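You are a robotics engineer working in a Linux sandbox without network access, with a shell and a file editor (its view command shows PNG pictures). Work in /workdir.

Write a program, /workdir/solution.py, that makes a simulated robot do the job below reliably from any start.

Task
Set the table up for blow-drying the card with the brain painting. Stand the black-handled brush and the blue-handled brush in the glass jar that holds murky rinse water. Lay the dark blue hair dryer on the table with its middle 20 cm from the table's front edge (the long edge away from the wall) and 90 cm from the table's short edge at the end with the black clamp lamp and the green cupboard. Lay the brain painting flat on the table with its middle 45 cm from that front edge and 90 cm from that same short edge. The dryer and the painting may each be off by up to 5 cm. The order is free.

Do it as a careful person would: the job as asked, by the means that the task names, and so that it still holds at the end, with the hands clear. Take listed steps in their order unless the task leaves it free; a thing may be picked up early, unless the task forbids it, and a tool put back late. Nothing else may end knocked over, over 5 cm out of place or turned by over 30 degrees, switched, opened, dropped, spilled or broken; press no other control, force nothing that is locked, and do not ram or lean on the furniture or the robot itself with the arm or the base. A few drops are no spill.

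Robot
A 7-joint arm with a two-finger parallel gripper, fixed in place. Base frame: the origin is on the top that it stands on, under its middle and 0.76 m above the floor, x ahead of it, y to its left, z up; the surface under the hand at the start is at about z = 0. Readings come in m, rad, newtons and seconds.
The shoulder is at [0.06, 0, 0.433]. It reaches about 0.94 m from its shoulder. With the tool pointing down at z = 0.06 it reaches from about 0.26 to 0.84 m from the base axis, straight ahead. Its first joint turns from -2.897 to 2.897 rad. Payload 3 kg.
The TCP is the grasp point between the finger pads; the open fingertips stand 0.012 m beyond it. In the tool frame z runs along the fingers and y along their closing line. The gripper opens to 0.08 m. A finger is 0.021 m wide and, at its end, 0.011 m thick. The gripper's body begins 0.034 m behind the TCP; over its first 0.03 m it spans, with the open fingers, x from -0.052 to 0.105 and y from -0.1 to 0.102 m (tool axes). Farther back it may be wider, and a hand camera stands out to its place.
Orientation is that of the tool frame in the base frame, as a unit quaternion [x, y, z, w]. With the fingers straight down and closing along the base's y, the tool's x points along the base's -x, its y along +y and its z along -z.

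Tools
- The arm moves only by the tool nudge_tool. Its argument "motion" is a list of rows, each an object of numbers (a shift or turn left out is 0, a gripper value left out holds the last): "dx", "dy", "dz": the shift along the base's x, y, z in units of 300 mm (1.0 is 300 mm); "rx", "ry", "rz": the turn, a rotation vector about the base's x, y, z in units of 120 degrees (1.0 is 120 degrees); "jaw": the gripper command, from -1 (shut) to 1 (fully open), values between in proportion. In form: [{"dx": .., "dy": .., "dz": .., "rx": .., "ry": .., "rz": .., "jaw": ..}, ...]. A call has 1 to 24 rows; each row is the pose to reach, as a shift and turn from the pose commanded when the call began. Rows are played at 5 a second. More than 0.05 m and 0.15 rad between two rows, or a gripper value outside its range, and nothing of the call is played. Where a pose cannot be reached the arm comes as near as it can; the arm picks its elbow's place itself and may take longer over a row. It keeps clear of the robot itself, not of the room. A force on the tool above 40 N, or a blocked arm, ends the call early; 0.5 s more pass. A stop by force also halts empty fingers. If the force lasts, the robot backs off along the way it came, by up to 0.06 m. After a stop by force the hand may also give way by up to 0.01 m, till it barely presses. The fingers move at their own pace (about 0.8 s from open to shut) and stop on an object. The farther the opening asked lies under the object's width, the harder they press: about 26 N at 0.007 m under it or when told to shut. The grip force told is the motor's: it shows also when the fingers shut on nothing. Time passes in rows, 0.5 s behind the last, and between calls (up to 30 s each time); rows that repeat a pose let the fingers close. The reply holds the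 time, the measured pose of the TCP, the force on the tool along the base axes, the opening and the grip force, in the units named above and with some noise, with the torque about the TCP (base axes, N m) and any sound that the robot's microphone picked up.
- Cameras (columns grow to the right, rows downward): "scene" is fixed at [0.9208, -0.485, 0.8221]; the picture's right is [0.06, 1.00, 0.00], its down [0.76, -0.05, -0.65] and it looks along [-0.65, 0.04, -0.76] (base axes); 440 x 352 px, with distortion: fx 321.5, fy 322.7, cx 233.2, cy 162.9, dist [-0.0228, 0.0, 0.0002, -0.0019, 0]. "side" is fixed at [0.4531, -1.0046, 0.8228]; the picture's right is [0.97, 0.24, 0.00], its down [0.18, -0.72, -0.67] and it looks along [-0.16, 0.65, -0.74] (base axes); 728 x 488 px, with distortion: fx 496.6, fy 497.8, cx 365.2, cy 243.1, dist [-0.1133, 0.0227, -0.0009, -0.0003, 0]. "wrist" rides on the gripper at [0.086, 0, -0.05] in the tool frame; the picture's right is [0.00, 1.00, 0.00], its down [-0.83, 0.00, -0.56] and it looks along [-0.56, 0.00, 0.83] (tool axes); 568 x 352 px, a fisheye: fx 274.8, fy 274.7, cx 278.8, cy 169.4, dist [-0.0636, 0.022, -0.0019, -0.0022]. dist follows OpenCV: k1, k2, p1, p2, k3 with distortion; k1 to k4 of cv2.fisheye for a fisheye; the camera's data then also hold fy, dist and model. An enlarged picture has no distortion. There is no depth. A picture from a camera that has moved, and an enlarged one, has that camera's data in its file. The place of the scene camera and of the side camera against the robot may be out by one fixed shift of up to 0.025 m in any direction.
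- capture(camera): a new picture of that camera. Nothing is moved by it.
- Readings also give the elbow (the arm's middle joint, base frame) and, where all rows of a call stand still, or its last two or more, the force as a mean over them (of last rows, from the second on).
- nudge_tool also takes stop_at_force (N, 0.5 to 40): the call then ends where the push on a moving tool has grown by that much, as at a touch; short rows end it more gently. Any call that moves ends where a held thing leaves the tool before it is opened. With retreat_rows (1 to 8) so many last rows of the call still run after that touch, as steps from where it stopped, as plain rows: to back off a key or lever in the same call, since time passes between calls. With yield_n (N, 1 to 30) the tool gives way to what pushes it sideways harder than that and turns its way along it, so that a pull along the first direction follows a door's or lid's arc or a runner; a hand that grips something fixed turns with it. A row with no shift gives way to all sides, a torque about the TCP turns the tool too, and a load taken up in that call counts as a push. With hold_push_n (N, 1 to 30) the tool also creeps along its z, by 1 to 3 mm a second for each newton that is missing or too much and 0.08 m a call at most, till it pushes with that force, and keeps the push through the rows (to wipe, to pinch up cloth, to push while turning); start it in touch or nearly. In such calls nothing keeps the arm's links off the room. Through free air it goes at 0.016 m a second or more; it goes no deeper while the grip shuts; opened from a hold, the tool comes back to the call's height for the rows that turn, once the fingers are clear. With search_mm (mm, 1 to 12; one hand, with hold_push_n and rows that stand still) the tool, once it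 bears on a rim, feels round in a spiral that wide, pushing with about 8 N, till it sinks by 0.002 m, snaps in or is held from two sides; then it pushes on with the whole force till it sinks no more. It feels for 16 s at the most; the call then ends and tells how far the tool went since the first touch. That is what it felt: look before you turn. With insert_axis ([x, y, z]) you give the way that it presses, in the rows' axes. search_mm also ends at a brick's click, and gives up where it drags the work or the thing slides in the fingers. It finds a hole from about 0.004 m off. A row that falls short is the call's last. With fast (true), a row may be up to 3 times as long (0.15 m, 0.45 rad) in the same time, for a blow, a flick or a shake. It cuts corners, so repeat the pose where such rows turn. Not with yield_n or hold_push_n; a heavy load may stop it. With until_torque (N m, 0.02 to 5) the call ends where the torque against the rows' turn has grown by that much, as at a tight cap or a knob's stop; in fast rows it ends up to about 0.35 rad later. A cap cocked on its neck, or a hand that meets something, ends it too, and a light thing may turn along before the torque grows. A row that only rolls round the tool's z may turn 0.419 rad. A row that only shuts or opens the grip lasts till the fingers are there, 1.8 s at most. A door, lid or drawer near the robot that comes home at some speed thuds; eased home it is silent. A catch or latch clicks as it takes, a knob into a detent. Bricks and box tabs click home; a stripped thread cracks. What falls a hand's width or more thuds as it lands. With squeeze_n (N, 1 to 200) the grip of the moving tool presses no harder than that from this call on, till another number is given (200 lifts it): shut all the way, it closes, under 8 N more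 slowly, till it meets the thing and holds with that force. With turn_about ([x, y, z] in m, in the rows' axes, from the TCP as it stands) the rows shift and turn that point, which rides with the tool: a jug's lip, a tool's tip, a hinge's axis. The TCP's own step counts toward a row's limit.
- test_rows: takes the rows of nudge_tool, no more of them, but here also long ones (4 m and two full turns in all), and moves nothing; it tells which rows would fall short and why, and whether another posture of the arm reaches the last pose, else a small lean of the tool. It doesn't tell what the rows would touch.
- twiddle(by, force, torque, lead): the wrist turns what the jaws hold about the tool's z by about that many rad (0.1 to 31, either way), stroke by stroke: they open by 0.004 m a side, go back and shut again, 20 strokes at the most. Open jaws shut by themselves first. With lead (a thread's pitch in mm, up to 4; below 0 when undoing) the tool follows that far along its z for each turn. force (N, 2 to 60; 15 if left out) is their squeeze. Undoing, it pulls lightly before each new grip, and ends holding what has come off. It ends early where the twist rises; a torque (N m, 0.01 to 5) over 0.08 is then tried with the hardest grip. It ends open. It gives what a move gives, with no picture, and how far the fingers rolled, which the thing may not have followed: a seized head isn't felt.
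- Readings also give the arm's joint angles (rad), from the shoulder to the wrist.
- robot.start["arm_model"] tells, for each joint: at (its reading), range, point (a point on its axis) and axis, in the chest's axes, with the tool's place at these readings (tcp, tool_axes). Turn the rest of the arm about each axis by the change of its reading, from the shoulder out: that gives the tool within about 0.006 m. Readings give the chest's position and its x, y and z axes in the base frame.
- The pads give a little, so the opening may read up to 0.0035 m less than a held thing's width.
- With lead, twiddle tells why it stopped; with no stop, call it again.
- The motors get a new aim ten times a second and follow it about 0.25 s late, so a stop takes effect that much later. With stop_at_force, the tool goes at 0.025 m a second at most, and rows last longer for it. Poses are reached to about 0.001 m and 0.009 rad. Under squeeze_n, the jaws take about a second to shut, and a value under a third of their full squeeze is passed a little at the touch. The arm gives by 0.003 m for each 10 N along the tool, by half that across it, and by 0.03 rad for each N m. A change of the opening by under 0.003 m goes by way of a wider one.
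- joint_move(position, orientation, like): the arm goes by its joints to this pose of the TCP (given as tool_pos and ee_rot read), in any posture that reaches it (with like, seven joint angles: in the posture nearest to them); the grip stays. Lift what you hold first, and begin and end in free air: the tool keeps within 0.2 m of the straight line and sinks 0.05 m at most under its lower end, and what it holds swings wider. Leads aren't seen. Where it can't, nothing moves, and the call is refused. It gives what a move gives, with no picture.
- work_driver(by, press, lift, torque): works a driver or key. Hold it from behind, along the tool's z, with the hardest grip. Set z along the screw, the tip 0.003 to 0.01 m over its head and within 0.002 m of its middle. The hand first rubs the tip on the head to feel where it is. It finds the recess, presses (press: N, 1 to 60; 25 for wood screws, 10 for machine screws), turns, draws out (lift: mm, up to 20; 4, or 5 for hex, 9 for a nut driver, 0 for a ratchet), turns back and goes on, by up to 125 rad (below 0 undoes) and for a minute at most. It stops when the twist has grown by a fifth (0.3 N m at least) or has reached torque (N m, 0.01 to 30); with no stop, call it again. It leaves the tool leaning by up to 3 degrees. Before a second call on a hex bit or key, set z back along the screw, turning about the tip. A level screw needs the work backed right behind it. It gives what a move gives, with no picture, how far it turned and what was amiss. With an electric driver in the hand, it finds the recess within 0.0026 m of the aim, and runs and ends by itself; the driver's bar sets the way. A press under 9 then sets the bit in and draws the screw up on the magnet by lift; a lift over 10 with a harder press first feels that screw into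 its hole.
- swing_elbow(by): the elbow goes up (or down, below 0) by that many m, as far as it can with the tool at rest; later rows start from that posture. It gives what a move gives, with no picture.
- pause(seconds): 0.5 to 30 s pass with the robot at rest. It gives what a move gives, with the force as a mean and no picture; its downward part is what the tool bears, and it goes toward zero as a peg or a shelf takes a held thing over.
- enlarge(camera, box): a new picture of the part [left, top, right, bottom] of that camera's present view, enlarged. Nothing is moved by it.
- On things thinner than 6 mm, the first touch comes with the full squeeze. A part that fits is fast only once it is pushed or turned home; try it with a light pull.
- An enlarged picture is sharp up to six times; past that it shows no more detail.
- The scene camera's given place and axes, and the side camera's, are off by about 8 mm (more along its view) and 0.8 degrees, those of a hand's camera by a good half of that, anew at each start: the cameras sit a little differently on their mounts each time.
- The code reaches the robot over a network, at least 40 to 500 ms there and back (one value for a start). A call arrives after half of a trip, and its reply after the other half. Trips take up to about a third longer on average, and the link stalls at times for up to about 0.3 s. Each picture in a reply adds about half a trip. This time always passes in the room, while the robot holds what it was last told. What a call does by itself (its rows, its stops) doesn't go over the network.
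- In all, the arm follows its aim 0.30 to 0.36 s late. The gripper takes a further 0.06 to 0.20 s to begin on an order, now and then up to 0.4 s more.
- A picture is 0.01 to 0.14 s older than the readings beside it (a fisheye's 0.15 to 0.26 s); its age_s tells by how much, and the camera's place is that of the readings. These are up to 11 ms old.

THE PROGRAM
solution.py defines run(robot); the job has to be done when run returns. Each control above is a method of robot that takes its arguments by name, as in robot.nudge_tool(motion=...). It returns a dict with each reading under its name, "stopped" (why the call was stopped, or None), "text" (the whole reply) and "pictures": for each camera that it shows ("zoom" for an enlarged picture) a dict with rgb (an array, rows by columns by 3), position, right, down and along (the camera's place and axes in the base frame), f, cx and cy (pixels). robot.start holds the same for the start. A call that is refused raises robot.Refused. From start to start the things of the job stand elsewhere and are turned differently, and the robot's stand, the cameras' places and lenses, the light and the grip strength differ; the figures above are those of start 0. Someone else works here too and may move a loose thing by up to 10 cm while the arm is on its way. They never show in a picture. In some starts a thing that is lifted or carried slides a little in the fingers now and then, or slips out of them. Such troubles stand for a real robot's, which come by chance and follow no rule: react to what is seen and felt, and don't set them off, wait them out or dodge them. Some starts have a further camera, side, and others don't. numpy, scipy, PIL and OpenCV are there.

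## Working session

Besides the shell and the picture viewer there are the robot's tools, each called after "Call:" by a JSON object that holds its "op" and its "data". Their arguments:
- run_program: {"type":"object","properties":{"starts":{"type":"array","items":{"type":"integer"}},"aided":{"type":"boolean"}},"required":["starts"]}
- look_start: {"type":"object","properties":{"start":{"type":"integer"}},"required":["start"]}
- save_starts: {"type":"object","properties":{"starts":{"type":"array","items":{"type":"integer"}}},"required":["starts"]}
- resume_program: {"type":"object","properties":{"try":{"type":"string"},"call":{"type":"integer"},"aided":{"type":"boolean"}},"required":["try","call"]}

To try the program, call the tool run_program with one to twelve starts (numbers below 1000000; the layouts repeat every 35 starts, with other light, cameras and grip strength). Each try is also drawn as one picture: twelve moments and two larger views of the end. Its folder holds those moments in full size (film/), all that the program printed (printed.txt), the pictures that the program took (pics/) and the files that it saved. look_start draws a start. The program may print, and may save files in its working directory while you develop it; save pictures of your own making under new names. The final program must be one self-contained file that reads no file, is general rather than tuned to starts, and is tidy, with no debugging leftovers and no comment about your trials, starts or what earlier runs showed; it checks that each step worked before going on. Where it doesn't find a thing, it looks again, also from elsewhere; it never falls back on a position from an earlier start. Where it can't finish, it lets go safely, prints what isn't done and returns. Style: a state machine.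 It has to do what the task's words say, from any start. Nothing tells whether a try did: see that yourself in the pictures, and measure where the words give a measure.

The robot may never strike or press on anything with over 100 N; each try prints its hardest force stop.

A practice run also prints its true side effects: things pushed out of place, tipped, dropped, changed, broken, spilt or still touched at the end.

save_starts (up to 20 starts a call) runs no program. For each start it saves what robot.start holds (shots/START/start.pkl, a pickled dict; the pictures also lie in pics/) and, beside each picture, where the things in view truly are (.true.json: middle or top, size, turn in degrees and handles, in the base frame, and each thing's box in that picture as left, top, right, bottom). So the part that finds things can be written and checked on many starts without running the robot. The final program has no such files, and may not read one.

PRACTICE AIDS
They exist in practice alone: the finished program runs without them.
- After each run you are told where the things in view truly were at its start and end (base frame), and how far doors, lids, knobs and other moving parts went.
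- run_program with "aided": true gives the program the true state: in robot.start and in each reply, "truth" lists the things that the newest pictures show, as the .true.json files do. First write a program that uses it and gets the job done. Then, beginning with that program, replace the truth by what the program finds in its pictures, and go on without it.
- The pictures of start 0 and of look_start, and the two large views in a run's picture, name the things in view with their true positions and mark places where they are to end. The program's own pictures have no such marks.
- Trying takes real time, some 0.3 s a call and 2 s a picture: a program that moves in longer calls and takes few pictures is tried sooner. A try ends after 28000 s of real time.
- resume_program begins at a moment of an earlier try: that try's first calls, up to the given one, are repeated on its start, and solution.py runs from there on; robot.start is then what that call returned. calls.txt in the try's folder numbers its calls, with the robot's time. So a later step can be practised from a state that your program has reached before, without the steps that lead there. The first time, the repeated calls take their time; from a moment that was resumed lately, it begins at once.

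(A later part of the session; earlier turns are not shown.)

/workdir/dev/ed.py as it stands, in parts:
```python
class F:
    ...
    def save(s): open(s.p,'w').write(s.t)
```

Call:
{"op": "run_program", "data": {"starts": [597,598,600,613,615,620,604,608,611,616,586,591]}}

```text
start 597: the program ran to its end; ended at 672 s after 363 calls; force stops 0; side effects: none; picture: runs/086_start597/film.png
truly, at the start (base frame, m): flat brush middle [0.41, 0.227, 0.004], turned 45.0 degrees; rinse water jar middle [0.285, -0.196, 0.053], turned 21.0 degrees; round brush middle [0.709, 0.219, 0.004], turned -135.0 degrees; hair dryer middle [0.281, 0.302, 0.046], turned 48.0 degrees; work table front strip top [0.513, 0.124, 0.0], turned 45.0 degrees; brain painting middle [0.178, 0.412, 0.001]; paint-stained table middle top [0.226, 0.297, 0.0], turned 45.0 degrees; white lamp head middle [0.17, 0.704, 0.442], turned to -0.0 degrees (shut -25.0, open 40.0); black lamp head middle [-0.103, 0.301, 0.422], turned to -0.0 degrees (shut -25.0, open 40.0); dryer filter lid middle [0.303, 0.433, 0.047], turned to -0.0 degrees (shut 0.0, open 110.0); sepia paint pan middle [0.137, 0.536, 0.008], turned 47.0 degrees; yellow ochre paint pan middle [0.12, 0.518, 0.008], turned 47.0 degrees; white paint pan middle [0.154, 0.554, 0.008], turned 47.0 degrees; sponge strip middle [0.166, 0.574, 0.01]; olive green paint pan middle [0.103, 0.5, 0.008], turned 47.0 degrees; paint box with a sponge middle [0.124, 0.527, 0.009], turned 47.0 degrees
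truly, at the end (base frame, m): flat brush middle [0.274, -0.181, 0.088], turned -72.0 degrees; rinse water jar middle [0.285, -0.196, 0.053], turned 21.0 degrees; round brush middle [0.283, -0.177, 0.082], turned -78.0 degrees; hair dryer middle [0.537, 0.246, 0.046], turned 97.0 degrees; work table front strip top [0.513, 0.124, 0.0], turned 45.0 degrees; brain painting middle [0.355, 0.424, 0.001]; paint-stained table middle top [0.226, 0.297, 0.0], turned 45.0 degrees
truly, parts that move: white lamp head turns from -25 (shut) to 40 (open) degrees: -0 at the start, -0 to -0 on the way, -0 at the end; black lamp head turns from -25 (shut) to 40 (open) degrees: -0 at the start, -0 to -0 on the way, -0 at the end; dryer filter lid turns from 0 (shut) to 110 (open) degrees: -0 at the start, -0 to -0 on the way, -0 at the end; dryer heat switch slides from 0 (shut) to 16 (open) mm: 16 at the start, 16 to 16 on the way, 16 at the end; dryer speed switch slides from 0 (shut) to 16 (open) mm: -0 at the start, -0 to -0 on the way, -0 at the end; cool shot button slides from 0 (shut) to 4 (open) mm: -0 at the start, -0 to -0 on the way, -0 at the end
LAY_DRYER: a motion ended early (stopped in row 8: the held thing left the tool; the commanded pose is now the measured one)
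Done.

start 598: the program ran to its end; ended at 618 s after 387 calls; force stops 0; side effects: none; picture: runs/086_start598/film.png
truly, at the start (base frame, m): flat brush middle [0.343, -0.337, 0.004], turned 119.0 degrees; rinse water jar middle [0.027, -0.511, 0.053], turned -161.0 degrees; round brush middle [0.248, -0.673, 0.004], turned 106.0 degrees; hair dryer middle [0.553, -0.605, 0.046], turned -130.0 degrees; work table front strip top [0.265, -0.654, 0.0], turned -45.0 degrees; brain painting middle [0.553, -0.32, 0.001]; paint-stained table middle top [0.439, -0.368, 0.0], turned -45.0 degrees; black lamp head middle [0.442, -0.039, 0.422], turned to -0.0 degrees (shut -25.0, open 40.0)
truly, at the end (base frame, m): flat brush middle [0.04, -0.521, 0.086], turned 135.0 degrees; rinse water jar middle [0.027, -0.511, 0.053], turned -161.0 degrees; round brush middle [0.029, -0.523, 0.077], turned 141.0 degrees; hair dryer middle [0.383, -0.674, 0.047], turned -26.0 degrees; work table front strip top [0.265, -0.654, 0.0], turned -45.0 degrees; brain painting middle [0.57, -0.487, 0.001]; paint-stained table middle top [0.439, -0.368, 0.0], turned -45.0 degrees
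truly, parts that move: black lamp head turns from -25 (shut) to 40 (open) degrees: -0 at the start, -0 to -0 on the way, -0 at the end; dryer heat switch slides from 0 (shut) to 16 (open) mm: 16 at the start, 16 to 16 on the way, 16 at the end; dryer speed switch slides from 0 (shut) to 16 (open) mm: -0 at the start, -0 to -0 on the way, -0 at the end; dryer filter lid turns from 0 (shut) to 110 (open) degrees: -0 at the start, -0 to -0 on the way, -0 at the end; cool shot button slides from 0 (shut) to 4 (open) mm: -0 at the start, -0 to -0 on the way, -0 at the end; white lamp head turns from -25 (shut) to 40 (open) degrees: -0 at the start, -0 to -0 on the way, -0 at the end
Done.

start 600: the program ran to its end; ended at 1004 s after 567 calls; force stops 0; side effects: none; picture: runs/086_start600/film.png
truly, at the start (base frame, m): flat brush middle [0.308, -0.404, 0.004], turned 180.0 degrees; rinse water jar middle [-0.001, -0.356, 0.053], turned -135.0 degrees; round brush middle [0.446, -0.72, 0.004], turned 95.0 degrees; hair dryer middle [0.578, -0.512, 0.047], turned 176.0 degrees; work table front strip top [0.265, -0.654, 0.0], turned -45.0 degrees; brain painting middle [0.553, -0.32, 0.001]; paint-stained table middle top [0.439, -0.368, 0.0], turned -45.0 degrees
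truly, at the end (base frame, m): flat brush middle [0.016, -0.357, 0.086], turned 158.0 degrees; rinse water jar middle [-0.001, -0.356, 0.053], turned -135.0 degrees; round brush middle [0.014, -0.368, 0.082], turned 165.0 degrees; hair dryer middle [0.394, -0.674, 0.047], turned 67.0 degrees; work table front strip top [0.265, -0.654, 0.0], turned -45.0 degrees; brain painting middle [0.571, -0.493, 0.001]; paint-stained table middle top [0.439, -0.368, 0.0], turned -45.0 degrees
truly, parts that move: dryer filter lid turns from 0 (shut) to 110 (open) degrees: -0 at the start, -0 to -0 on the way, -0 at the end; cool shot button slides from 0 (shut) to 4 (open) mm: -0 at the start, -0 to -0 on the way, -0 at the end; dryer speed switch slides from 0 (shut) to 16 (open) mm: -0 at the start, -0 to -0 on the way, -0 at the end; dryer heat switch slides from 0 (shut) to 16 (open) mm: 16 at the start, 16 to 16 on the way, 16 at the end; black lamp head turns from -25 (shut) to 40 (open) degrees: -0 at the start, -0 to -0 on the way, -0 at the end; white lamp head turns from -25 (shut) to 40 (open) degrees: -0 at the start, -0 to -0 on the way, -0 at the end
GRASP_BRUSH: the fingers have not closed on the blue-handled brush
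GRASP_BRUSH: a motion ended early (stopped in row 8: the held thing left the tool; the commanded pose is now the measured one)
LAY_DRYER: a motion ended early (stopped in row 7: the held thing left the tool; the commanded pose is now the measured one)
Done.

start 613: the program ran to its end; ended at 421 s after 266 calls; force stops 0; side effects: none; picture: runs/086_start613/film.png
truly, at the start (base frame, m): flat brush middle [0.355, -0.385, 0.004], turned -155.0 degrees; rinse water jar middle [0.125, -0.405, 0.053], turned -8.0 degrees; round brush middle [0.438, -0.776, 0.004], turned -77.0 degrees; hair dryer middle [0.569, -0.515, 0.046], turned -37.0 degrees; work table front strip top [0.265, -0.654, 0.0], turned -45.0 degrees; brain painting middle [0.553, -0.32, 0.001]; paint-stained table middle top [0.439, -0.368, 0.0], turned -45.0 degrees
truly, at the end (base frame, m): flat brush middle [0.143, -0.407, 0.088], turned 159.0 degrees; rinse water jar middle [0.125, -0.405, 0.053], turned -8.0 degrees; round brush middle [0.111, -0.419, 0.083], turned 44.0 degrees; hair dryer middle [0.393, -0.677, 0.046], turned 22.0 degrees; work table front strip top [0.265, -0.654, 0.0], turned -45.0 degrees; brain painting middle [0.568, -0.49, 0.001]; paint-stained table middle top [0.439, -0.368, 0.0], turned -45.0 degrees; dryer filter lid middle [0.47, -0.568, 0.047], turned to -0.0 degrees (shut 0.0, open 110.0)
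truly, parts that move: black lamp head turns from -25 (shut) to 40 (open) degrees: -0 at the start, -0 to -0 on the way, -0 at the end; cool shot button slides from 0 (shut) to 4 (open) mm: -0 at the start, -0 to -0 on the way, -0 at the end; dryer heat switch slides from 0 (shut) to 16 (open) mm: 16 at the start, 16 to 16 on the way, 16 at the end; dryer speed switch slides from 0 (shut) to 16 (open) mm: -0 at the start, -0 to -0 on the way, -0 at the end; dryer filter lid turns from 0 (shut) to 110 (open) degrees: -0 at the start, -0 to -0 on the way, -0 at the end; white lamp head turns from -25 (shut) to 40 (open) degrees: -0 at the start, -0 to -0 on the way, -0 at the end
Done.

start 615: the program ran to its end; ended at 514 s after 330 calls; force stops 0; side effects: none; picture: runs/086_start615/film.png
truly, at the start (base frame, m): flat brush middle [0.423, -0.42, 0.004], turned -84.0 degrees; rinse water jar middle [0.098, -0.428, 0.053], turned -110.0 degrees; round brush middle [0.326, -0.712, 0.004], turned -122.0 degrees; hair dryer middle [0.569, -0.768, 0.046], turned 43.0 degrees; work table front strip top [0.265, -0.654, 0.0], turned -45.0 degrees; brain painting middle [0.553, -0.32, 0.001]; paint-stained table middle top [0.439, -0.368, 0.0], turned -45.0 degrees; black lamp head middle [0.442, -0.039, 0.422], turned to -0.0 degrees (shut -25.0, open 40.0); blank card middle [0.392, -0.074, 0.0]
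truly, at the end (base frame, m): flat brush middle [0.108, -0.408, 0.093], turned -139.0 degrees; rinse water jar middle [0.098, -0.428, 0.053], turned -110.0 degrees; round brush middle [0.112, -0.416, 0.082], turned -132.0 degrees; hair dryer middle [0.405, -0.669, 0.046], turned 53.0 degrees; work table front strip top [0.265, -0.654, 0.0], turned -45.0 degrees; brain painting middle [0.566, -0.496, 0.001]; paint-stained table middle top [0.439, -0.368, 0.0], turned -45.0 degrees; dryer filter lid middle [0.417, -0.537, 0.047], turned to -0.0 degrees (shut 0.0, open 110.0)
truly, parts that move: black lamp head turns from -25 (shut) to 40 (open) degrees: -0 at the start, -0 to -0 on the way, -0 at the end; dryer filter lid turns from 0 (shut) to 110 (open) degrees: -0 at the start, -0 to -0 on the way, -0 at the end; cool shot button slides from 0 (shut) to 4 (open) mm: -0 at the start, -0 to -0 on the way, -0 at the end; dryer speed switch slides from 0 (shut) to 16 (open) mm: -0 at the start, -0 to -0 on the way, -0 at the end; dryer heat switch slides from 0 (shut) to 16 (open) mm: 16 at the start, 16 to 16 on the way, 16 at the end; white lamp head turns from -25 (shut) to 40 (open) degrees: -0 at the start, -0 to -0 on the way, -0 at the end
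GRASP_BRUSH: the fingers have not closed on the blue-handled brush
Done.

start 620: the program ran to its end; ended at 768 s after 381 calls; force stops 0; side effects: none; picture: runs/086_start620/film.png
truly, at the start (base frame, m): flat brush middle [0.231, -0.364, 0.004], turned 55.0 degrees; rinse water jar middle [0.089, -0.576, 0.053], turned 43.0 degrees; round brush middle [0.386, -0.789, 0.004], turned -65.0 degrees; hair dryer middle [0.555, -0.525, 0.046], turned 131.0 degrees; work table front strip top [0.265, -0.654, 0.0], turned -45.0 degrees; brain painting middle [0.553, -0.32, 0.001]; paint-stained table middle top [0.439, -0.368, 0.0], turned -45.0 degrees; dryer filter lid middle [0.427, -0.486, 0.047], turned to -0.0 degrees (shut 0.0, open 110.0); black lamp head middle [0.442, -0.039, 0.422], turned to -0.0 degrees (shut -25.0, open 40.0); dryer speed switch middle [0.529, -0.475, 0.045], slid to -0.0 (shut 0.0, open 0.016); dryer heat switch middle [0.541, -0.459, 0.041], slid to 0.016 (shut 0.0, open 0.016)
truly, at the end (base frame, m): flat brush middle [0.075, -0.567, 0.087], turned -19.0 degrees; rinse water jar middle [0.089, -0.576, 0.053], turned 43.0 degrees; round brush middle [0.08, -0.592, 0.083], turned 63.0 degrees; hair dryer middle [0.4, -0.676, 0.046], turned 40.0 degrees; work table front strip top [0.265, -0.654, 0.0], turned -45.0 degrees; brain painting middle [0.57, -0.487, 0.001]; paint-stained table middle top [0.439, -0.368, 0.0], turned -45.0 degrees; cool shot button middle [0.415, -0.645, 0.031], slid to -0.0 (shut 0.0, open 0.004); dryer filter lid middle [0.439, -0.549, 0.047], turned to -0.0 degrees (shut 0.0, open 110.0); dryer speed switch middle [0.45, -0.65, 0.045], slid to -0.0 (shut 0.0,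 open 0.016)
truly, parts that move: dryer filter lid turns from 0 (shut) to 110 (open) degrees: -0 at the start, -0 to -0 on the way, -0 at the end; black lamp head turns from -25 (shut) to 40 (open) degrees: -0 at the start, -0 to -0 on the way, -0 at the end; dryer speed switch slides from 0 (shut) to 16 (open) mm: -0 at the start, -0 to -0 on the way, -0 at the end; dryer heat switch slides from 0 (shut) to 16 (open) mm: 16 at the start, 16 to 16 on the way, 16 at the end; cool shot button slides from 0 (shut) to 4 (open) mm: -0 at the start, -0 to -0 on the way, -0 at the end
GRASP_BRUSH: the fingers have not closed on the blue-handled brush
GRASP_BRUSH: a motion ended early (stopped in row 9: the held thing left the tool; the commanded pose is now the measured one)
Done.

start 604: the program ran to its end; ended at 481 s after 263 calls; force stops 0; side effects: none; picture: runs/086_start604/film.png
truly, at the start (base frame, m): flat brush middle [0.259, -0.392, 0.004], turned 110.0 degrees; rinse water jar middle [0.098, -0.53, 0.053], turned -71.0 degrees; round brush middle [0.27, -0.573, 0.004], turned -48.0 degrees; hair dryer middle [0.588, -0.481, 0.051], turned 100.0 degrees; work table front strip top [0.265, -0.654, 0.0], turned -45.0 degrees; brain painting middle [0.552, -0.317, 0.001]; paint-stained table middle top [0.439, -0.368, 0.0], turned -45.0 degrees; black lamp head middle [0.442, -0.039, 0.422], turned to -0.0 degrees (shut -25.0, open 40.0)
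truly, at the end (base frame, m): flat brush middle [0.115, -0.527, 0.087], turned -151.0 degrees; rinse water jar middle [0.098, -0.53, 0.053], turned -71.0 degrees; round brush middle [0.116, -0.519, 0.083], turned -148.0 degrees; hair dryer middle [0.396, -0.676, 0.052], turned 52.0 degrees; work table front strip top [0.265, -0.654, 0.0], turned -45.0 degrees; brain painting middle [0.567, -0.494, 0.001]; paint-stained table middle top [0.439, -0.368, 0.0], turned -45.0 degrees; dryer filter lid middle [0.409, -0.543, 0.047], turned to -0.0 degrees (shut 0.0, open 110.0); cool shot button middle [0.406, -0.644, 0.035], slid to -0.0 (shut 0.0, open 0.004); dryer speed switch middle [0.439, -0.641, 0.052], slid to -0.0 (shut 0.0, open 0.016); dryer heat switch middle [0.458, -0.65, 0.049], slid to 0.016 (shut 0.0, open 0.016)
truly, parts that move: black lamp head turns from -25 (shut) to 40 (open) degrees: -0 at the start, -0 to -0 on the way, -0 at the end; dryer filter lid turns from 0 (shut) to 110 (open) degrees: -0 at the start, -0 to -0 on the way, -0 at the end; cool shot button slides from 0 (shut) to 4 (open) mm: -0 at the start, -0 to -0 on the way, -0 at the end; dryer speed switch slides from 0 (shut) to 16 (open) mm: -0 at the start, -0 to -0 on the way, -0 at the end; dryer heat switch slides from 0 (shut) to 16 (open) mm: 16 at the start, 16 to 16 on the way, 16 at the end; white lamp head turns from -25 (shut) to 40 (open) degrees: -0 at the start, -0 to -0 on the way, -0 at the end
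Done.

start 608: the program ran to its end; ended at 2824 s after 1812 calls; force stops 0; side effects: none; picture: runs/086_start608/film.png
truly, at the start (base frame, m): flat brush middle [0.287, -0.457, 0.004], turned -29.0 degrees; rinse water jar middle [-0.008, -0.388, 0.053], turned -29.0 degrees; round brush middle [0.32, -0.612, 0.004], turned -70.0 degrees; hair dryer middle [0.532, -0.442, 0.071], turned 123.0 degrees; work table front strip top [0.265, -0.654, 0.0], turned -45.0 degrees; brain painting middle [0.557, -0.32, 0.001]; paint-stained table middle top [0.438, -0.368, 0.0], turned -45.0 degrees; black lamp head middle [0.442, -0.039, 0.422], turned to -0.0 degrees (shut -25.0, open 40.0); dryer heat switch middle [0.527, -0.375, 0.078], slid to 0.016 (shut 0.0, open 0.016); dryer speed switch middle [0.513, -0.389, 0.074], slid to 0.0 (shut 0.0, open 0.016); dryer filter lid middle [0.414, -0.384, 0.047], turned to -0.0 degrees (shut 0.0, open 110.0); cool shot button middle [0.509, -0.419, 0.052], slid to -0.0 (shut 0.0, open 0.004); white lamp head middle [0.846, -0.311, 0.442], turned to -0.0 degrees (shut -25.0, open 40.0); burnt sienna paint pan middle [0.57, -0.178, 0.008], turned -43.0 degrees; sap green paint pan middle [0.552, -0.161, 0.008], turned -43.0 degrees; lamp black paint pan middle [0.588, -0.195, 0.008], turned -43.0 degrees
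truly, at the end (base frame, m): flat brush middle [-0.017, -0.341, 0.004], turned -13.0 degrees; rinse water jar middle [-0.015, -0.393, 0.053], turned -28.0 degrees; round brush middle [-0.039, -0.315, 0.004], turned -15.0 degrees; hair dryer middle [0.532, -0.442, 0.071], turned 123.0 degrees; work table front strip top [0.265, -0.654, 0.0], turned -45.0 degrees; brain painting middle [0.557, -0.32, 0.001]; paint-stained table middle top [0.438, -0.368, 0.0], turned -45.0 degrees
truly, parts that move: black lamp head turns from -25 (shut) to 40 (open) degrees: -0 at the start, -0 to -0 on the way, -0 at the end; dryer heat switch slides from 0 (shut) to 16 (open) mm: 16 at the start, 16 to 16 on the way, 16 at the end; dryer speed switch slides from 0 (shut) to 16 (open) mm: 0 at the start, 0 to 0 on the way, 0 at the end; dryer filter lid turns from 0 (shut) to 110 (open) degrees: -0 at the start, -0 to -0 on the way, -0 at the end; cool shot button slides from 0 (shut) to 4 (open) mm: -0 at the start, -0 to -0 on the way, -0 at the end; white lamp head turns from -25 (shut) to 40 (open) degrees: -0 at the start, -0 to -0 on the way, -0 at the end; mister trigger turns from 0 (shut) to 20 (open) degrees: -0 at the start, -0 to -0 on the way, -0 at the end
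AIM_BRUSH: a motion ended early (the held thing left the tool; the commanded pose is now the measured one)
STAND_BRUSH: the blue-handled brush is not seen standing in the jar
STAND_BRUSH: the blue-handled brush is not seen standing in the jar
SHOW_BRUSH: the black-handled brush is not seen in the fingers
SHOW_BRUSH: the black-handled brush is not seen in the fingers
RECOVER: a motion ended early (the held thing left the tool; the commanded pose is now the measured one)
STAND_BRUSH: the black-handled brush is not seen standing in the jar
AIM_BRUSH: a motion ended early (out of reach)
STAND_BRUSH: the blue-handled brush is not seen standing in the jar
SHOW_BRUSH: the blue-handled brush is not seen in the fingers
SHOW_BRUSH: the black-handled brush is not seen in the fingers
STAND_BRUSH: the blue-handled brush is not seen standing in the jar
SHOW_BRUSH: the blue-handled brush is not seen in the fingers
GRASP_BRUSH: the fingers have not closed on the blue-handled brush
AIM_BRUSH: a motion ended early (the held thing left the tool; the commanded pose is now the measured one)
STAND_BRUSH: the blue-handled brush is not seen standing in the jar
GRASP_BRUSH: the hand has stopped short of its aim
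GRASP_BRUSH: the hand has stopped short of its aim
GRASP_BRUSH: the hand has stopped short of its aim
GRASP_BRUSH: the hand has stopped short of its aim
Not done: the blue-handled brush does not stand in the jar; the black-handled brush does not stand in the jar; the hair dryer is not at its place; the brain painting is not at its place

start 611: the program ran to its end; ended at 502 s after 311 calls; force stops 1, the hardest at 40 N; side effects: none; picture: runs/086_start611/film.png
truly, at the start (base frame, m): flat brush middle [0.309, 0.131, 0.004], turned -88.0 degrees; rinse water jar middle [0.241, -0.193, 0.053], turned 45.0 degrees; round brush middle [0.52, 0.175, 0.004], turned 45.0 degrees; hair dryer middle [0.502, 0.363, 0.046], turned 145.0 degrees; work table front strip top [0.513, 0.124, 0.0], turned 45.0 degrees; brain painting middle [0.179, 0.412, 0.001]; paint-stained table middle top [0.226, 0.297, 0.0], turned 45.0 degrees; black lamp head middle [-0.102, 0.301, 0.422], turned to -0.0 degrees (shut -25.0, open 40.0); white lamp head middle [0.17, 0.704, 0.442], turned to -0.0 degrees (shut -25.0, open 40.0); burnt sienna paint pan middle [0.037, 0.429, 0.008], turned 47.0 degrees; lamp black paint pan middle [0.053, 0.447, 0.008], turned 47.0 degrees; sap green paint pan middle [0.02, 0.411, 0.008], turned 47.0 degrees; speckled paint box middle [0.023, 0.42, 0.009], turned 47.0 degrees; violet paint pan middle [0.003, 0.392, 0.008], turned 47.0 degrees; viridian paint pan middle [0.086, 0.482, 0.008], turned 47.0 degrees; indigo paint pan middle [-0.013, 0.374, 0.008], turned 47.0 degrees
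truly, at the end (base frame, m): flat brush middle [0.255, -0.182, 0.087], turned -124.0 degrees; rinse water jar middle [0.241, -0.193, 0.053], turned 45.0 degrees; round brush middle [0.23, -0.178, 0.082], turned -46.0 degrees; hair dryer middle [0.54, 0.249, 0.046], turned 127.0 degrees; work table front strip top [0.513, 0.124, 0.0], turned 45.0 degrees; brain painting middle [0.353, 0.429, 0.001]; paint-stained table middle top [0.226, 0.297, 0.0], turned 45.0 degrees
truly, parts that move: black lamp head turns from -25 (shut) to 40 (open) degrees: -0 at the start, -0 to -0 on the way, -0 at the end; white lamp head turns from -25 (shut) to 40 (open) degrees: -0 at the start, -0 to -0 on the way, -0 at the end; dryer filter lid turns from 0 (shut) to 110 (open) degrees: -0 at the start, -0 to -0 on the way, -0 at the end; cool shot button slides from 0 (shut) to 4 (open) mm: -0 at the start, -0 to -0 on the way, -0 at the end; dryer speed switch slides from 0 (shut) to 16 (open) mm: -0 at the start, -0 to -0 on the way, -0 at the end; dryer heat switch slides from 0 (shut) to 16 (open) mm: 16 at the start, 16 to 16 on the way, 16 at the end
GRASP_BRUSH: the hand has stopped short of its aim
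Done.

start 616: the program ran to its end; ended at 577 s after 351 calls; force stops 0; side effects: none; picture: runs/086_start616/film.png
truly, at the start (base frame, m): flat brush middle [0.39, 0.209, 0.004], turned -145.0 degrees; rinse water jar middle [0.412, -0.058, 0.053], turned -83.0 degrees; round brush middle [0.564, 0.055, 0.004], turned 82.0 degrees; hair dryer middle [0.223, 0.288, 0.046], turned 38.0 degrees; work table front strip top [0.513, 0.124, 0.0], turned 45.0 degrees; brain painting middle [0.178, 0.412, 0.001]; white lamp head middle [0.17, 0.704, 0.442], turned to -0.0 degrees (shut -25.0, open 40.0); black lamp head middle [-0.102, 0.301, 0.422], turned to -0.0 degrees (shut -25.0, open 40.0); dryer filter lid middle [0.268, 0.413, 0.047], turned to -0.0 degrees (shut 0.0, open 110.0); bottle cap middle [-0.074, 0.64, 0.099], turned 46.0 degrees; yellow ochre paint pan middle [0.12, 0.518, 0.008], turned 47.0 degrees; olive green paint pan middle [0.103, 0.5, 0.008], turned 47.0 degrees; sepia paint pan middle [0.137, 0.536, 0.008], turned 47.0 degrees; viridian paint pan middle [0.086, 0.482, 0.008], turned 47.0 degrees; white paint pan middle [0.154, 0.554, 0.008], turned 47.0 degrees; paint box with a sponge middle [0.124, 0.526, 0.009], turned 47.0 degrees
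truly, at the end (base frame, m): flat brush middle [0.396, -0.039, 0.094], turned -17.0 degrees; rinse water jar middle [0.412, -0.058, 0.053], turned -83.0 degrees; round brush middle [0.403, -0.053, 0.076], turned -31.0 degrees; hair dryer middle [0.537, 0.249, 0.046], turned 112.0 degrees; work table front strip top [0.513, 0.124, 0.0], turned 45.0 degrees; brain painting middle [0.351, 0.425, 0.001]; paint-stained table middle top [0.226, 0.297, 0.0], turned 45.0 degrees; cool shot button middle [0.513, 0.273, 0.031], slid to -0.0 (shut 0.0, open 0.004); dryer speed switch middle [0.529, 0.304, 0.045], slid to -0.0 (shut 0.0, open 0.016); dryer filter lid middle [0.429, 0.326, 0.047], turned to -0.0 degrees (shut 0.0, open 110.0)
truly, parts that move: white lamp head turns from -25 (shut) to 40 (open) degrees: -0 at the start, -0 to -0 on the way, -0 at the end; black lamp head turns from -25 (shut) to 40 (open) degrees: -0 at the start, -0 to -0 on the way, -0 at the end; dryer filter lid turns from 0 (shut) to 110 (open) degrees: -0 at the start, -0 to -0 on the way, -0 at the end; dryer heat switch slides from 0 (shut) to 16 (open) mm: 16 at the start, 16 to 16 on the way, 16 at the end; dryer speed switch slides from 0 (shut) to 16 (open) mm: -0 at the start, -0 to -0 on the way, -0 at the end; cool shot button slides from 0 (shut) to 4 (open) mm: -0 at the start, -0 to -0 on the way, -0 at the end
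GRASP_BRUSH: the fingers have not closed on the blue-handled brush
Done.

start 586: the program ran to its end; ended at 524 s after 274 calls; force stops 0; side effects: none; picture: runs/086_start586/film.png
truly, at the start (base frame, m): flat brush middle [0.296, 0.206, 0.004], turned 158.0 degrees; rinse water jar middle [0.33, -0.015, 0.053], turned 71.0 degrees; round brush middle [0.569, 0.124, 0.004], turned -98.0 degrees; hair dryer middle [0.624, 0.433, 0.046], turned 79.0 degrees; work table front strip top [0.513, 0.124, 0.0], turned 45.0 degrees; brain painting middle [0.179, 0.412, 0.001]; paint-stained table middle top [0.226, 0.297, 0.0], turned 45.0 degrees
truly, at the end (base frame, m): flat brush middle [0.312, -0.014, 0.087], turned 23.0 degrees; rinse water jar middle [0.33, -0.015, 0.053], turned 71.0 degrees; round brush middle [0.321, -0.019, 0.076], turned 18.0 degrees; hair dryer middle [0.539, 0.25, 0.046], turned 113.0 degrees; work table front strip top [0.513, 0.124, 0.0], turned 45.0 degrees; brain painting middle [0.352, 0.43, 0.001]; paint-stained table middle top [0.226, 0.297, 0.0], turned 45.0 degrees; cool shot button middle [0.515, 0.275, 0.031], slid to -0.0 (shut 0.0, open 0.004); dryer filter lid middle [0.43, 0.327, 0.047], turned to -0.0 degrees (shut 0.0, open 110.0); dryer speed switch middle [0.53, 0.306, 0.045], slid to -0.0 (shut 0.0, open 0.016)
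truly, parts that move: cool shot button slides from 0 (shut) to 4 (open) mm: -0 at the start, -0 to -0 on the way, -0 at the end; dryer filter lid turns from 0 (shut) to 110 (open) degrees: -0 at the start, -0 to -0 on the way, -0 at the end; dryer speed switch slides from 0 (shut) to 16 (open) mm: -0 at the start, -0 to -0 on the way, -0 at the end; dryer heat switch slides from 0 (shut) to 16 (open) mm: 16 at the start, 16 to 16 on the way, 16 at the end; white lamp head turns from -25 (shut) to 40 (open) degrees: -0 at the start, -0 to -0 on the way, -0 at the end; black lamp head turns from -25 (shut) to 40 (open) degrees: -0 at the start, -0 to -0 on the way, -0 at the end
Done.

start 591: the program ran to its end; ended at 540 s after 325 calls; force stops 0; side effects: none; picture: runs/086_start591/film.png
truly, at the start (base frame, m): flat brush middle [0.282, -0.43, 0.004], turned -163.0 degrees; rinse water jar middle [0.073, -0.337, 0.053], turned -86.0 degrees; round brush middle [0.386, -0.725, 0.004], turned 31.0 degrees; hair dryer middle [0.606, -0.545, 0.046], turned -37.0 degrees; work table front strip top [0.265, -0.654, 0.0], turned -45.0 degrees; brain painting middle [0.553, -0.32, 0.001]; paint-stained table middle top [0.439, -0.368, 0.0], turned -45.0 degrees
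truly, at the end (base frame, m): flat brush middle [0.091, -0.321, 0.094], turned -136.0 degrees; rinse water jar middle [0.073, -0.337, 0.053], turned -86.0 degrees; round brush middle [0.084, -0.337, 0.076], turned -152.0 degrees; hair dryer middle [0.39, -0.677, 0.046], turned 22.0 degrees; work table front strip top [0.265, -0.654, 0.0], turned -45.0 degrees; brain painting middle [0.566, -0.497, 0.001]; paint-stained table middle top [0.439, -0.368, 0.0], turned -45.0 degrees
truly, parts that move: black lamp head turns from -25 (shut) to 40 (open) degrees: -0 at the start, -0 to -0 on the way, -0 at the end; cool shot button slides from 0 (shut) to 4 (open) mm: -0 at the start, -0 to -0 on the way, -0 at the end; dryer speed switch slides from 0 (shut) to 16 (open) mm: -0 at the start, -0 to -0 on the way, -0 at the end; dryer heat switch slides from 0 (shut) to 16 (open) mm: 16 at the start, 16 to 16 on the way, 16 at the end; dryer filter lid turns from 0 (shut) to 110 (open) degrees: -0 at the start, -0 to -0 on the way, -0 at the end; white lamp head turns from -25 (shut) to 40 (open) degrees: -0 at the start, -0 to -0 on the way, -0 at the end
Done.
```

```bash
cd /workdir && cat dev/seq.sh; sed -n 1010,1135p dev/job.py; head -c 0 /dev/null; awk '{print $1,$2,$4}' runs/086_start608/calls.txt | head -3; ls runs/086_start608/pics | head -150 | grep png | tr '\n' ' '
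```

```text
#!/bin/bash
awk '{printf "%s%s", ($4=="nudge_tool"?"N":($4=="joint_move"?"j":($4=="capture"?"c":($4=="enlarge"?"e":($4=="pause"?".":"?"))))), (NR%100==0?"  ("$1" "$2")\n":"")}' ../runs/$1/calls.txt; echo
            raise Failure(f"the {self.brush.name} cannot be lined up with the jar")
        view = self.bring_brush_over(scene.jar.place)
        moved, hold = self.moved_jar(view), self.hold_in(view)
        if moved:
            scene.standing = {brush: ends + moved.place - scene.jar.place for brush, ends in scene.standing.items()}
            scene.jar = moved
        self.hold = hold or planned
        if moved or self.hold is not planned:
            return State.AIM_BRUSH
        return State.STAND_BRUSH if hold or self.brush_shown else State.SHOW_BRUSH

    def show_brush(self):
        """Look at the held brush farther along the table, against another background."""
        hold = self.hold_in(self.bring_brush_over(self.scene.jar.place + 0.2 * heading(self.scene.table.yaw)))
        if not hold:
            raise Failure(f"the {self.brush.name} is not seen in the fingers")
        self.hold, self.brush_shown = hold, True
        return State.AIM_BRUSH

    def has_missed_jar(self):
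        view = self.watch(self.scene.jar.place)
        if self.moved_jar(view):
            return True
        tip = self.arm.position + self.arm.rotation @ (self.hold_in(view) or self.hold).tip
        return np.linalg.norm((tip - self.scene.jar.place) * FLAT) > JAR_RADIUS + 0.015

    def stand_brush(self):
        arm, dip = self.arm, self.dip
        arm.feel(dip.positions[3], 3, 0.02)
        if self.aims < MOST_AIMS - 1 and self.has_missed_jar():
            arm.move(dip.positions[1], step=0.015)
            return State.AIM_BRUSH
        arm.grip(BRUSH_OPENING)
        self.hold = None
        arm.move(dip.positions[4], step=0.015)
        arm.move(dip.positions[5])
        arm.grip(OPEN)
        self.inspect_jar()
        if self.brush not in self.scene.standing:
            raise Failure(f"the {self.brush.name} is not seen standing in the jar")
        return State.CHOOSE

    def grasp_dryer(self):
        arm, path = self.arm, self.path
        if not self.hover(self.scene.dryer, find_dryer, rough=True):
            return State.CHOOSE
        arm.move(path.positions[0], path.rotations[0])
        arm.feel(path.positions[1], 5, 0.008)
        arm.grip(0.0)
        if arm.opening < 0.05:
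            raise Failure("the fingers have not closed on the dryer's barrel")
        self.carrying_dryer = True
        arm.move(path.positions[2], step=0.012)
        return State.LAY_DRYER

    def lay_dryer(self):
        arm, path = self.arm, self.path
        for position, rotation in zip(path.positions[4:-2:2], path.rotations[4:-2:2]):
            arm.move(position, rotation, step=0.02)
        self.set_dryer_down()
        arm.move(path.positions[-1])
        self.dryer_lays += 1
        return State.SURVEY

    def set_dryer_down(self):
        self.arm.feel(self.arm.position * FLAT + (self.path.positions[1, 2] - 0.003) * UP, 7, 0.04)
        self.arm.grip(OPEN)
        self.carrying_dryer = False

    def slide_card(self):
        arm, path, goal = self.arm, self.path, self.scene.table.point(CARD_GOAL)
        if not self.hover(self.scene.card, find_card, symmetry=4):
            return State.CHOOSE
        arm.move(path.positions[0], path.rotations[0])
        arm.grip(*path.choice)
        arm.touch_down(path.positions[2])
        arm.move(arm.position + goal - self.scene.card.place, step=0.008, hold_push_n=5)
        arm.move(arm.position + 0.14 * UP)
        arm.grip(OPEN)
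        self.scene.card = find_card([self.eyes.wrist()], (goal, 0.0, 0.24, 0.24))
        if not self.scene.card_is_placed(TOLERANCE):
            raise Failure("the card has not come along to its place")
        return State.CHOOSE

    def let_go(self):
        """Set down what the hand holds, and lift the open hand clear."""
        arm = self.arm
        try:
            if self.carrying_dryer and arm.opening > 0.02:
                self.set_dryer_down()
            elif self.hold and arm.opening > 0.0015:
                self.rise(CLEAR_HEIGHT)
                self.travel(self.path)
                arm.move(self.path.positions[1])
                arm.feel(self.path.positions[-1], 4, 0.02)
        finally:
            self.hold, self.carrying_dryer = None, False
            arm.grip(BRUSH_OPENING if arm.opening < BRUSH_OPENING + 0.005 else OPEN)
            if arm.position[2] < 0.2:
                arm.play(self.planner.free_end(arm.position - 0.08 * arm.rotation[:, 2]), arm.rotation, 0.015)
                arm.play(self.planner.free_end(arm.position * FLAT + CLEAR_HEIGHT * UP), arm.rotation, 0.02)
            arm.grip(OPEN)

    def recover(self):
        self.let_go()
        if self.failures >= MOST_FAILURES:
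            return State.FINISH
        return State.SURVEY if self.scene.table else State.FIND_TABLE

    def step(self, state):
        try:
            return getattr(self, state.name.lower())()
        except (Failure, self.robot.Refused) as failure:
            print(f"{state.name}: {failure}")
            self.failures += 1
            self.planner.variety = min(0.4 * self.failures, 1.5)
            return State.RECOVER if self.failures <= MOST_FAILURES + 1 else State.FINISH


def run(robot):
    job = Job(robot)
    state = State.FIND_TABLE
    while state is not State.FINISH:
        state = job.step(state)
    remaining = job.scene.remaining(LAST_TOLERANCE)
    print("Not done: " + "; ".join(remaining) if remaining else "Done.")
1 4.4 nudge_tool
2 6.5 nudge_tool
3 8.2 joint_move
000_scene.png 000_side.png 000_wrist.png 006_wrist.png 011_wrist.png 016_wrist.png 019_wrist.png 023_wrist.png 027_wrist.png 032_wrist.png 037_wrist.png 038_zoom.png 041_wrist.png 042_zoom.png 052_wrist.png 053_zoom.png 058_wrist.png 059_zoom.png 065_wrist.png 066_zoom.png 070_wrist.png 071_zoom.png 076_zoom.png 081_zoom.png 087_zoom.png 092_wrist.png 1005_zoom.png 1010_zoom.png 1014_zoom.png 1020_zoom.png 1037_wrist.png 1038_zoom.png 1042_wrist.png 1043_zoom.png 1054_wrist.png 1055_zoom.png 1059_wrist.png 1060_zoom.png 1066_wrist.png 1067_zoom.png 1071_wrist.png 1072_zoom.png 1076_zoom.png 1080_zoom.png 1086_zoom.png 1090_wrist.png 1091_zoom.png 1097_wrist.png 110_wrist.png 1114_zoom.png 111_zoom.png 1122_zoom.png 1127_zoom.png 1134_zoom.png 1138_zoom.png 114_wrist.png 1150_zoom.png 1155_zoom.png 115_zoom.png 1161_zoom.png 1167_wrist.png 1168_zoom.png 1171_wrist.png 1172_zoom.png 1176_wrist.png 1177_zoom.png 1185_wrist.png 1186_zoom.png 1190_wrist.png 1191_zoom.png 1194_wrist.png 1195_zoom.png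 1199_zoom.png 1205_zoom.png 1210_zoom.png 
```

View /workdir/runs/086_start608/film.png

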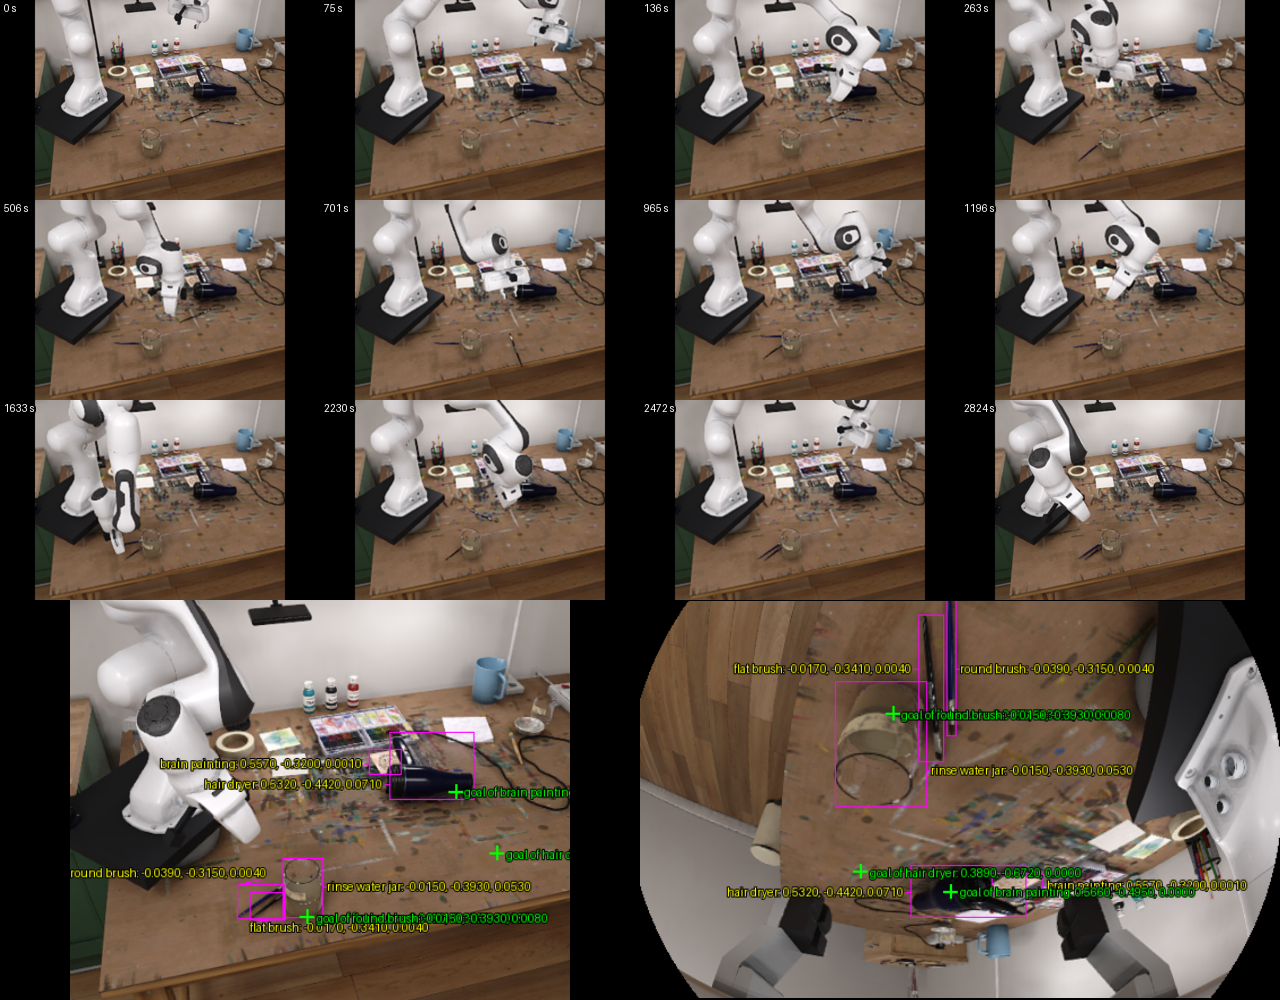

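```bash
cd /workdir/dev && cat u9.py | head -40; cat u15.py | head -30; sed -n 1,260p ../runs/086_start608/calls.txt | awk '{printf "%s%s", ($4=="nudge_tool"?"N":($4=="joint_move"?"j":($4=="capture"?"c":($4=="enlarge"?"e":($4=="pause"?".":"?"))))), (NR%50==0?"  ("$1" "$2")\n":"")}'; echo; grep -n "def inspect_jar" -A32 job.py; grep -n "def find_jar" -A32 sight.py;  grep -n "def look_for" -A22 job.py; grep -n "def insertion" -A34 job.py
```

```text
from u8 import *
run=sys.argv[1]
for n,k,f in pics(run):
    p=json.load(open(f))
    if k=='wrist' and p['position'][2]<0.31 or k=='zoom' and p['position'][2]>0.6: print(n,k,np.round(p['position'],2),end='; ')
from u8 import *
def hovers(run):
    tiles=[]; err=calib(run)
    L=[l.split() for l in open(f'../runs/{run}/calls.txt')]
    caps=[i for i,l in enumerate(L) if l[3]=='capture']
    W=[(n,f) for n,k,f in pics(run) if k=='wrist' and n>0]
    for i,(n,f) in zip(caps,W):
        if L[i+1][3]!='nudge_tool': continue
        j=i+1
        while L[j][3]=='nudge_tool': j+=1
        q=load(f); v=View(q,err)
        R=np.array([q['right'],q['down'],q['along']]).T@T.T; pos=q['position']-R@J.CAMERA
        if pos[2]>0.15 and abs(pos[2]-0.1435)>0.006: continue
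        g=pos-0.13*UP-0.05*R[:,0]*FLAT; c=g*FLAT+0.004*UP
        im=np.nan_to_num(v.colours(plane(c,0.,0.13,0.13,0.00104))).clip(0,255).astype('u1').copy()[:250,:250].copy()
        for s in (-1,1):
            pts=np.array([g+R@[x,s*y,0.012] for x,y in ((-.0105,.008),(.0105,.008),(.0105,.019),(-.0105,.019))])
            cv2.polylines(im,[(((pts-c)[:,:2]+0.13)/0.00104).astype(np.int32)],True,(255,255,0),1)
        im=im[::-1].copy(); cv2.putText(im,f'{run[-3:]} {n} N{j-i-1}',(3,14),0,.5,(255,255,255)); tiles.append(im)
        print(run,n,L[i][0],[round(float(L[k][1])-float(L[k-1][1]),1) for k in range(i+1,j)])
    return tiles
if __name__=='__main__':
    tiles=sum((hovers(r) for r in sys.argv[1:]),[])
    while len(tiles)%5: tiles.append(tiles[0]*0)
    Image.fromarray(np.vstack([np.hstack(tiles[i:i+5]) for i in range(0,len(tiles),5)])).save('../tmp/a.png')
NNj.cjj.cjj.cj.cj.cj.cjj.cjj.cej.cejjjjjj.cejj.cej  (50 64.2)
jj.cej.cejj.ejj.ejjj.ejj.cNNNNNNjNNNNj.cej.cejjj.c  (100 148.2)
ejj.cejjjj.cejj.cejjj.ejj.ejj.ejj.cNNNNNNjjjjN.ejN  (150 230.4)
.eN.eNNNNjj.ejj.ejjj.eNNjj.cejj.cejjjjjj.cejj.cejj  (200 300.1)
j.cejj.cejj.ejj.ejj.ejjj.cNNNNNNNjjjjjjN.eNjN.eNjj  (250 386.1)
jN.ejN.eN.
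794:    def inspect_jar(self):
795-        """Look at the jar from three sides to see which brushes stand in it."""
796-        scene, views, yaws = self.scene, [], CIRCLE
797-        while len(views) < 3 and self.face(scene.jar.place + 0.1 * UP, 0.3, yaws, np.radians(20)):
798-            views.append(self.eyes.wrist(zoom=True))
799-            yaws = yaws[np.abs(wrap(yaws - np.arctan2(*(scene.jar.place - views[-1].place)[1::-1]))) > np.radians(70)]
800-        if len(views) < 2:
801-            raise Failure("the jar cannot be looked at")
802-        scene.jar = find_jar(views, (scene.jar.place, 0.0, 0.16, 0.16)) or scene.jar
803-        found = {brush: find_standing(views, scene.jar.place, brush) for brush in BRUSHES if brush not in scene.lying}
804-        scene.standing = {brush: ends for brush, ends in found.items() if ends is not None}
805-
806-    def find_lying(self, views, brush):
807-        """Find a brush in front of the palette. A faint likeness, as of the cord, has to be confirmed from above."""
808-        table = self.scene.table
809-        for _ in range(3):
810-            seen = find_brush(views, (table.point([0.78, 0.3, 0]), table.yaw, 0.52, 0.33), brush)
811-            if not seen or seen.score > 0.6:
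812-                return seen
813-            confirmed = self.look_for(partial(find_brush, brush=brush), seen.place)
814-            if confirmed:
815-                return confirmed
816-            for view in views:
817-                view.hide_spheres(as_seen(np.array([[np.mean(FERRULE), 0.0, 0.004, 0.02]]), seen))
818-        return None
819-
820-    def head_for_table(self):
821-        """Find roughly where the table runs, and bring the hand over it, away from the lamps."""
822-        arm = self.arm
823-        fixed, wrist = (View(self.robot.start["pictures"][camera]) for camera in ("scene", "wrist"))
824-        just_over_lamp = lacquer(wrist.rgb).mean() > 0.35
825-        if just_over_lamp:
826-            arm.feel(arm.position + 0.06 * UP, 4, 0.01)
431:def find_jar(views, area, doubt=0.0):
432-    """A thin dark rim above opaque olive water, which may glare; with some doubt if it is off the area's middle."""
433-    def murk_or_glare(colours):
434-        return np.maximum(murk(colours), ramp(colours.min(-1), 190, 220))
435-
436-    rim = Chart(area, JAR_HEIGHT, 0.0015).paint(views, thin_line)
437-    surface = Chart(area, WATER_HEIGHT, 0.003).paint(views, murk_or_glare)
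438-    bottom = Chart(area, 0.015, 0.003).paint(views, murk)
439-    ring = np.exp(2j * np.pi * np.arange(36) / 36)
440-
441-    def circle(chart, poses, radius):
442-        values = chart.under(poses, radius * ring.real, radius * ring.imag, np.nan)
443-        return np.nansum(values, 1) / np.maximum(np.isfinite(values).sum(1), 0.7 * len(ring))
444-
445-    def match(poses):
446-        within, on, beyond = (circle(rim, poses, JAR_MOUTH + offset) for offset in (-0.005, 0.0, 0.005))
447-        top, base = (circle(chart, poses, 0.012) + circle(chart, poses, 0.024) for chart in (surface, bottom))
448-        trust = 1 - doubt * ramp(np.linalg.norm(poses[:, :2] - area[0][:2], axis=1), 0.01, 0.02)
449-        return trust * (on - (within + beyond) / 2).clip(0) * ramp(top, 0.0, 1.2) * ramp(base, -0.2, 1.0)
450-
451-    return best_pose(match, surface.grid[..., :2][smooth(surface.map, 5) > 0.4], np.zeros(1), 0.0015, 0.0, least=0.3)
452-
453-
454-def find_card(views, area):
455-    """The light square with a line drawing in its middle; its beige counts for less, as overexposure bleaches it."""
456-    def plain(colours):
457-        return np.moveaxis(cv2.dilate(np.nan_to_num(colours), np.ones((3, 3))) + 1 + 0 * colours, -1, 0)
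458-
459-    def light(colours):
460-        return ramp(plain(colours)[1], 120, 150)
461-
462-    def blank(colours):
463-        red, _, blue = plain(colours)
759:    def look_for(self, find, near):
760-        """Look down on a place and find a thing around it."""
761-        if not self.face(near):
762-            return None
763-        return find([self.eyes.wrist(), self.eyes.wrist(zoom=True)], (near, 0.0, 0.28, 0.28))
764-
765-    def hover(self, known, find, symmetry=1, rough=False):
766-        """Look at a thing from the start of its path and trim the path to it; False if it has been moved.
767-
768-        The view of a large thing from there is rough: it only tells whether to look again from above.
769-        """
770-        def turn(seen):
771-            return wrap(symmetry * (seen.yaw - known.yaw)) / symmetry
772-
773-        def unmoved(seen, slack=0.01):
774-            return seen and np.linalg.norm(seen.place - known.place) < slack and abs(turn(seen)) < 0.12
775-
776-        self.travel(self.path)
777-        seen = find([self.eyes.wrist()], (known.place, 0.0, 0.24, 0.24))
778-        if rough and unmoved(seen, 0.02):
779-            seen = known
780-        if not unmoved(seen):
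781-            seen = self.look_for(find, known.place)
582:    def insertion(self, hold, jar, camera):
583-        """Down over the jar, into it and away, with the held brush side-on to the scene camera and in its sight."""
584-        scene = self.scene
585-        yaw, lean, aside, depth = choices = combinations(
586-            CIRCLE, np.radians([15, 5, 25]), (0.0, -0.013, 0.013), (0.018, 0.035, 0.05))
587-        rotations = tool(yaw, np.arcsin(hold.direction[2]) + lean - np.pi / 2, hold.direction[0] > 0)
588-        above = jar + aside[:, None] * heading(yaw + np.pi / 2) + 0.135 * UP - rotations @ hold.tip
589-        inside = above + 0.045 * np.tan(lean)[:, None] * heading(yaw) + (depth - 0.135)[:, None] * UP
590-        away = inside - 0.09 * rotations[:, :, 2]
591-        crowding = np.min([gap(placed(hold.spheres(), position, rotations), scene.standing_spheres())
592-                           for position in np.linspace(above, inside, 6)], 0)
593-        sight = np.vstack([spheres(spot, spot + 0.3 * unit(camera - spot), 0.0, 12)
594-                           for spot in jar + np.outer((0.1, 0.16, 0.22), UP)])
595-        side_on = np.abs(heading(yaw + np.pi / 2) @ unit((camera - jar) * FLAT))
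596-        others = [scene.table.point(DRYER_GOAL), *(seen.place for seen in (scene.dryer, *scene.lying.values()) if seen)]
597-        overhang = cdist(jar - 0.07 * heading(yaw), others).min(1)
598-        costs = (3 * np.abs(lean - np.radians(15)) + 20 * np.abs(aside) + 40 * depth + 2 * ramp(crowding, 0.004, -0.006)
599-                 + 3 * ramp(hand_gap(above, rotations, HAND, sight), 0.035, 0.0) + 2 * ramp(side_on, 0.75, 0.2)
600-                 + ramp(overhang, 0.25, 0.1))
601-        positions = [above + 0.05 * UP, above, (above + inside) / 2, inside, away, away + 0.05 * UP]
602-        return self.best_path(choices, costs, positions, [rotations] * 6, BRUSH_OPENING, scene.obstacles())
603-
604-    def dryer_grasps(self, stations, tilts, most_back):
605-        """Grips on the barrel, as deep as the palm allows, if that is deep enough: costs, positions and rotations."""
606-        seen = self.scene.dryer
607-        along, flip, tilt, roll = combinations(
608-            stations, (0, 1), np.radians(tilts), np.radians([0, -12, 12, -24, 24, -34, 34, -43, 43, -50, 50]))
609-        rotations = tool(seen.yaw, tilt, flip, roll)
610-        positions, back = seen.place + along[:, None] * heading(seen.yaw) + BARREL_HEIGHT * UP, 0.0
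611-        for _ in range(2):
612-            overlap = np.maximum(0.001 - hand_gap(positions, rotations, HAND, self.scene.dryer_spheres()),
613-                                 (hand_height(positions, rotations, HAND) - 0.007) / rotations[:, 2, 2])
614-            positions, back = positions - overlap[:, None] * rotations[:, :, 2], back + overlap
615-        fit = (back < most_back) & (hand_height(positions, rotations, hand_boxes(OPEN)) > 0.003)
616-        return (3 * np.abs(roll) - tilt + 100 * (back - 0.007).clip(0))[fit], positions[fit], rotations[fit]
```

```bash
cd /workdir && python3 -c "
import glob,os
from PIL import Image, ImageDraw
fs=sorted(glob.glob('runs/086_start608/pics/*.png'),key=lambda f:int(os.path.basename(f).split('_')[0]))
fs=[f for f in fs if 55<int(os.path.basename(f).split('_')[0])<420 and 'zoom' in f]
print(len(fs))
fs=fs[:48]
W=Image.new('RGB',(8*240,6*190))
for i,f in enumerate(fs):
    im=Image.open(f).convert('RGB'); im.thumbnail((240,190)); ImageDraw.Draw(im).text((2,2),os.path.basename(f),fill='yellow'); W.paste(im,(i%8*240,i//8*190))
W.save('tmp/m608.png')
"
```

```text
51
```

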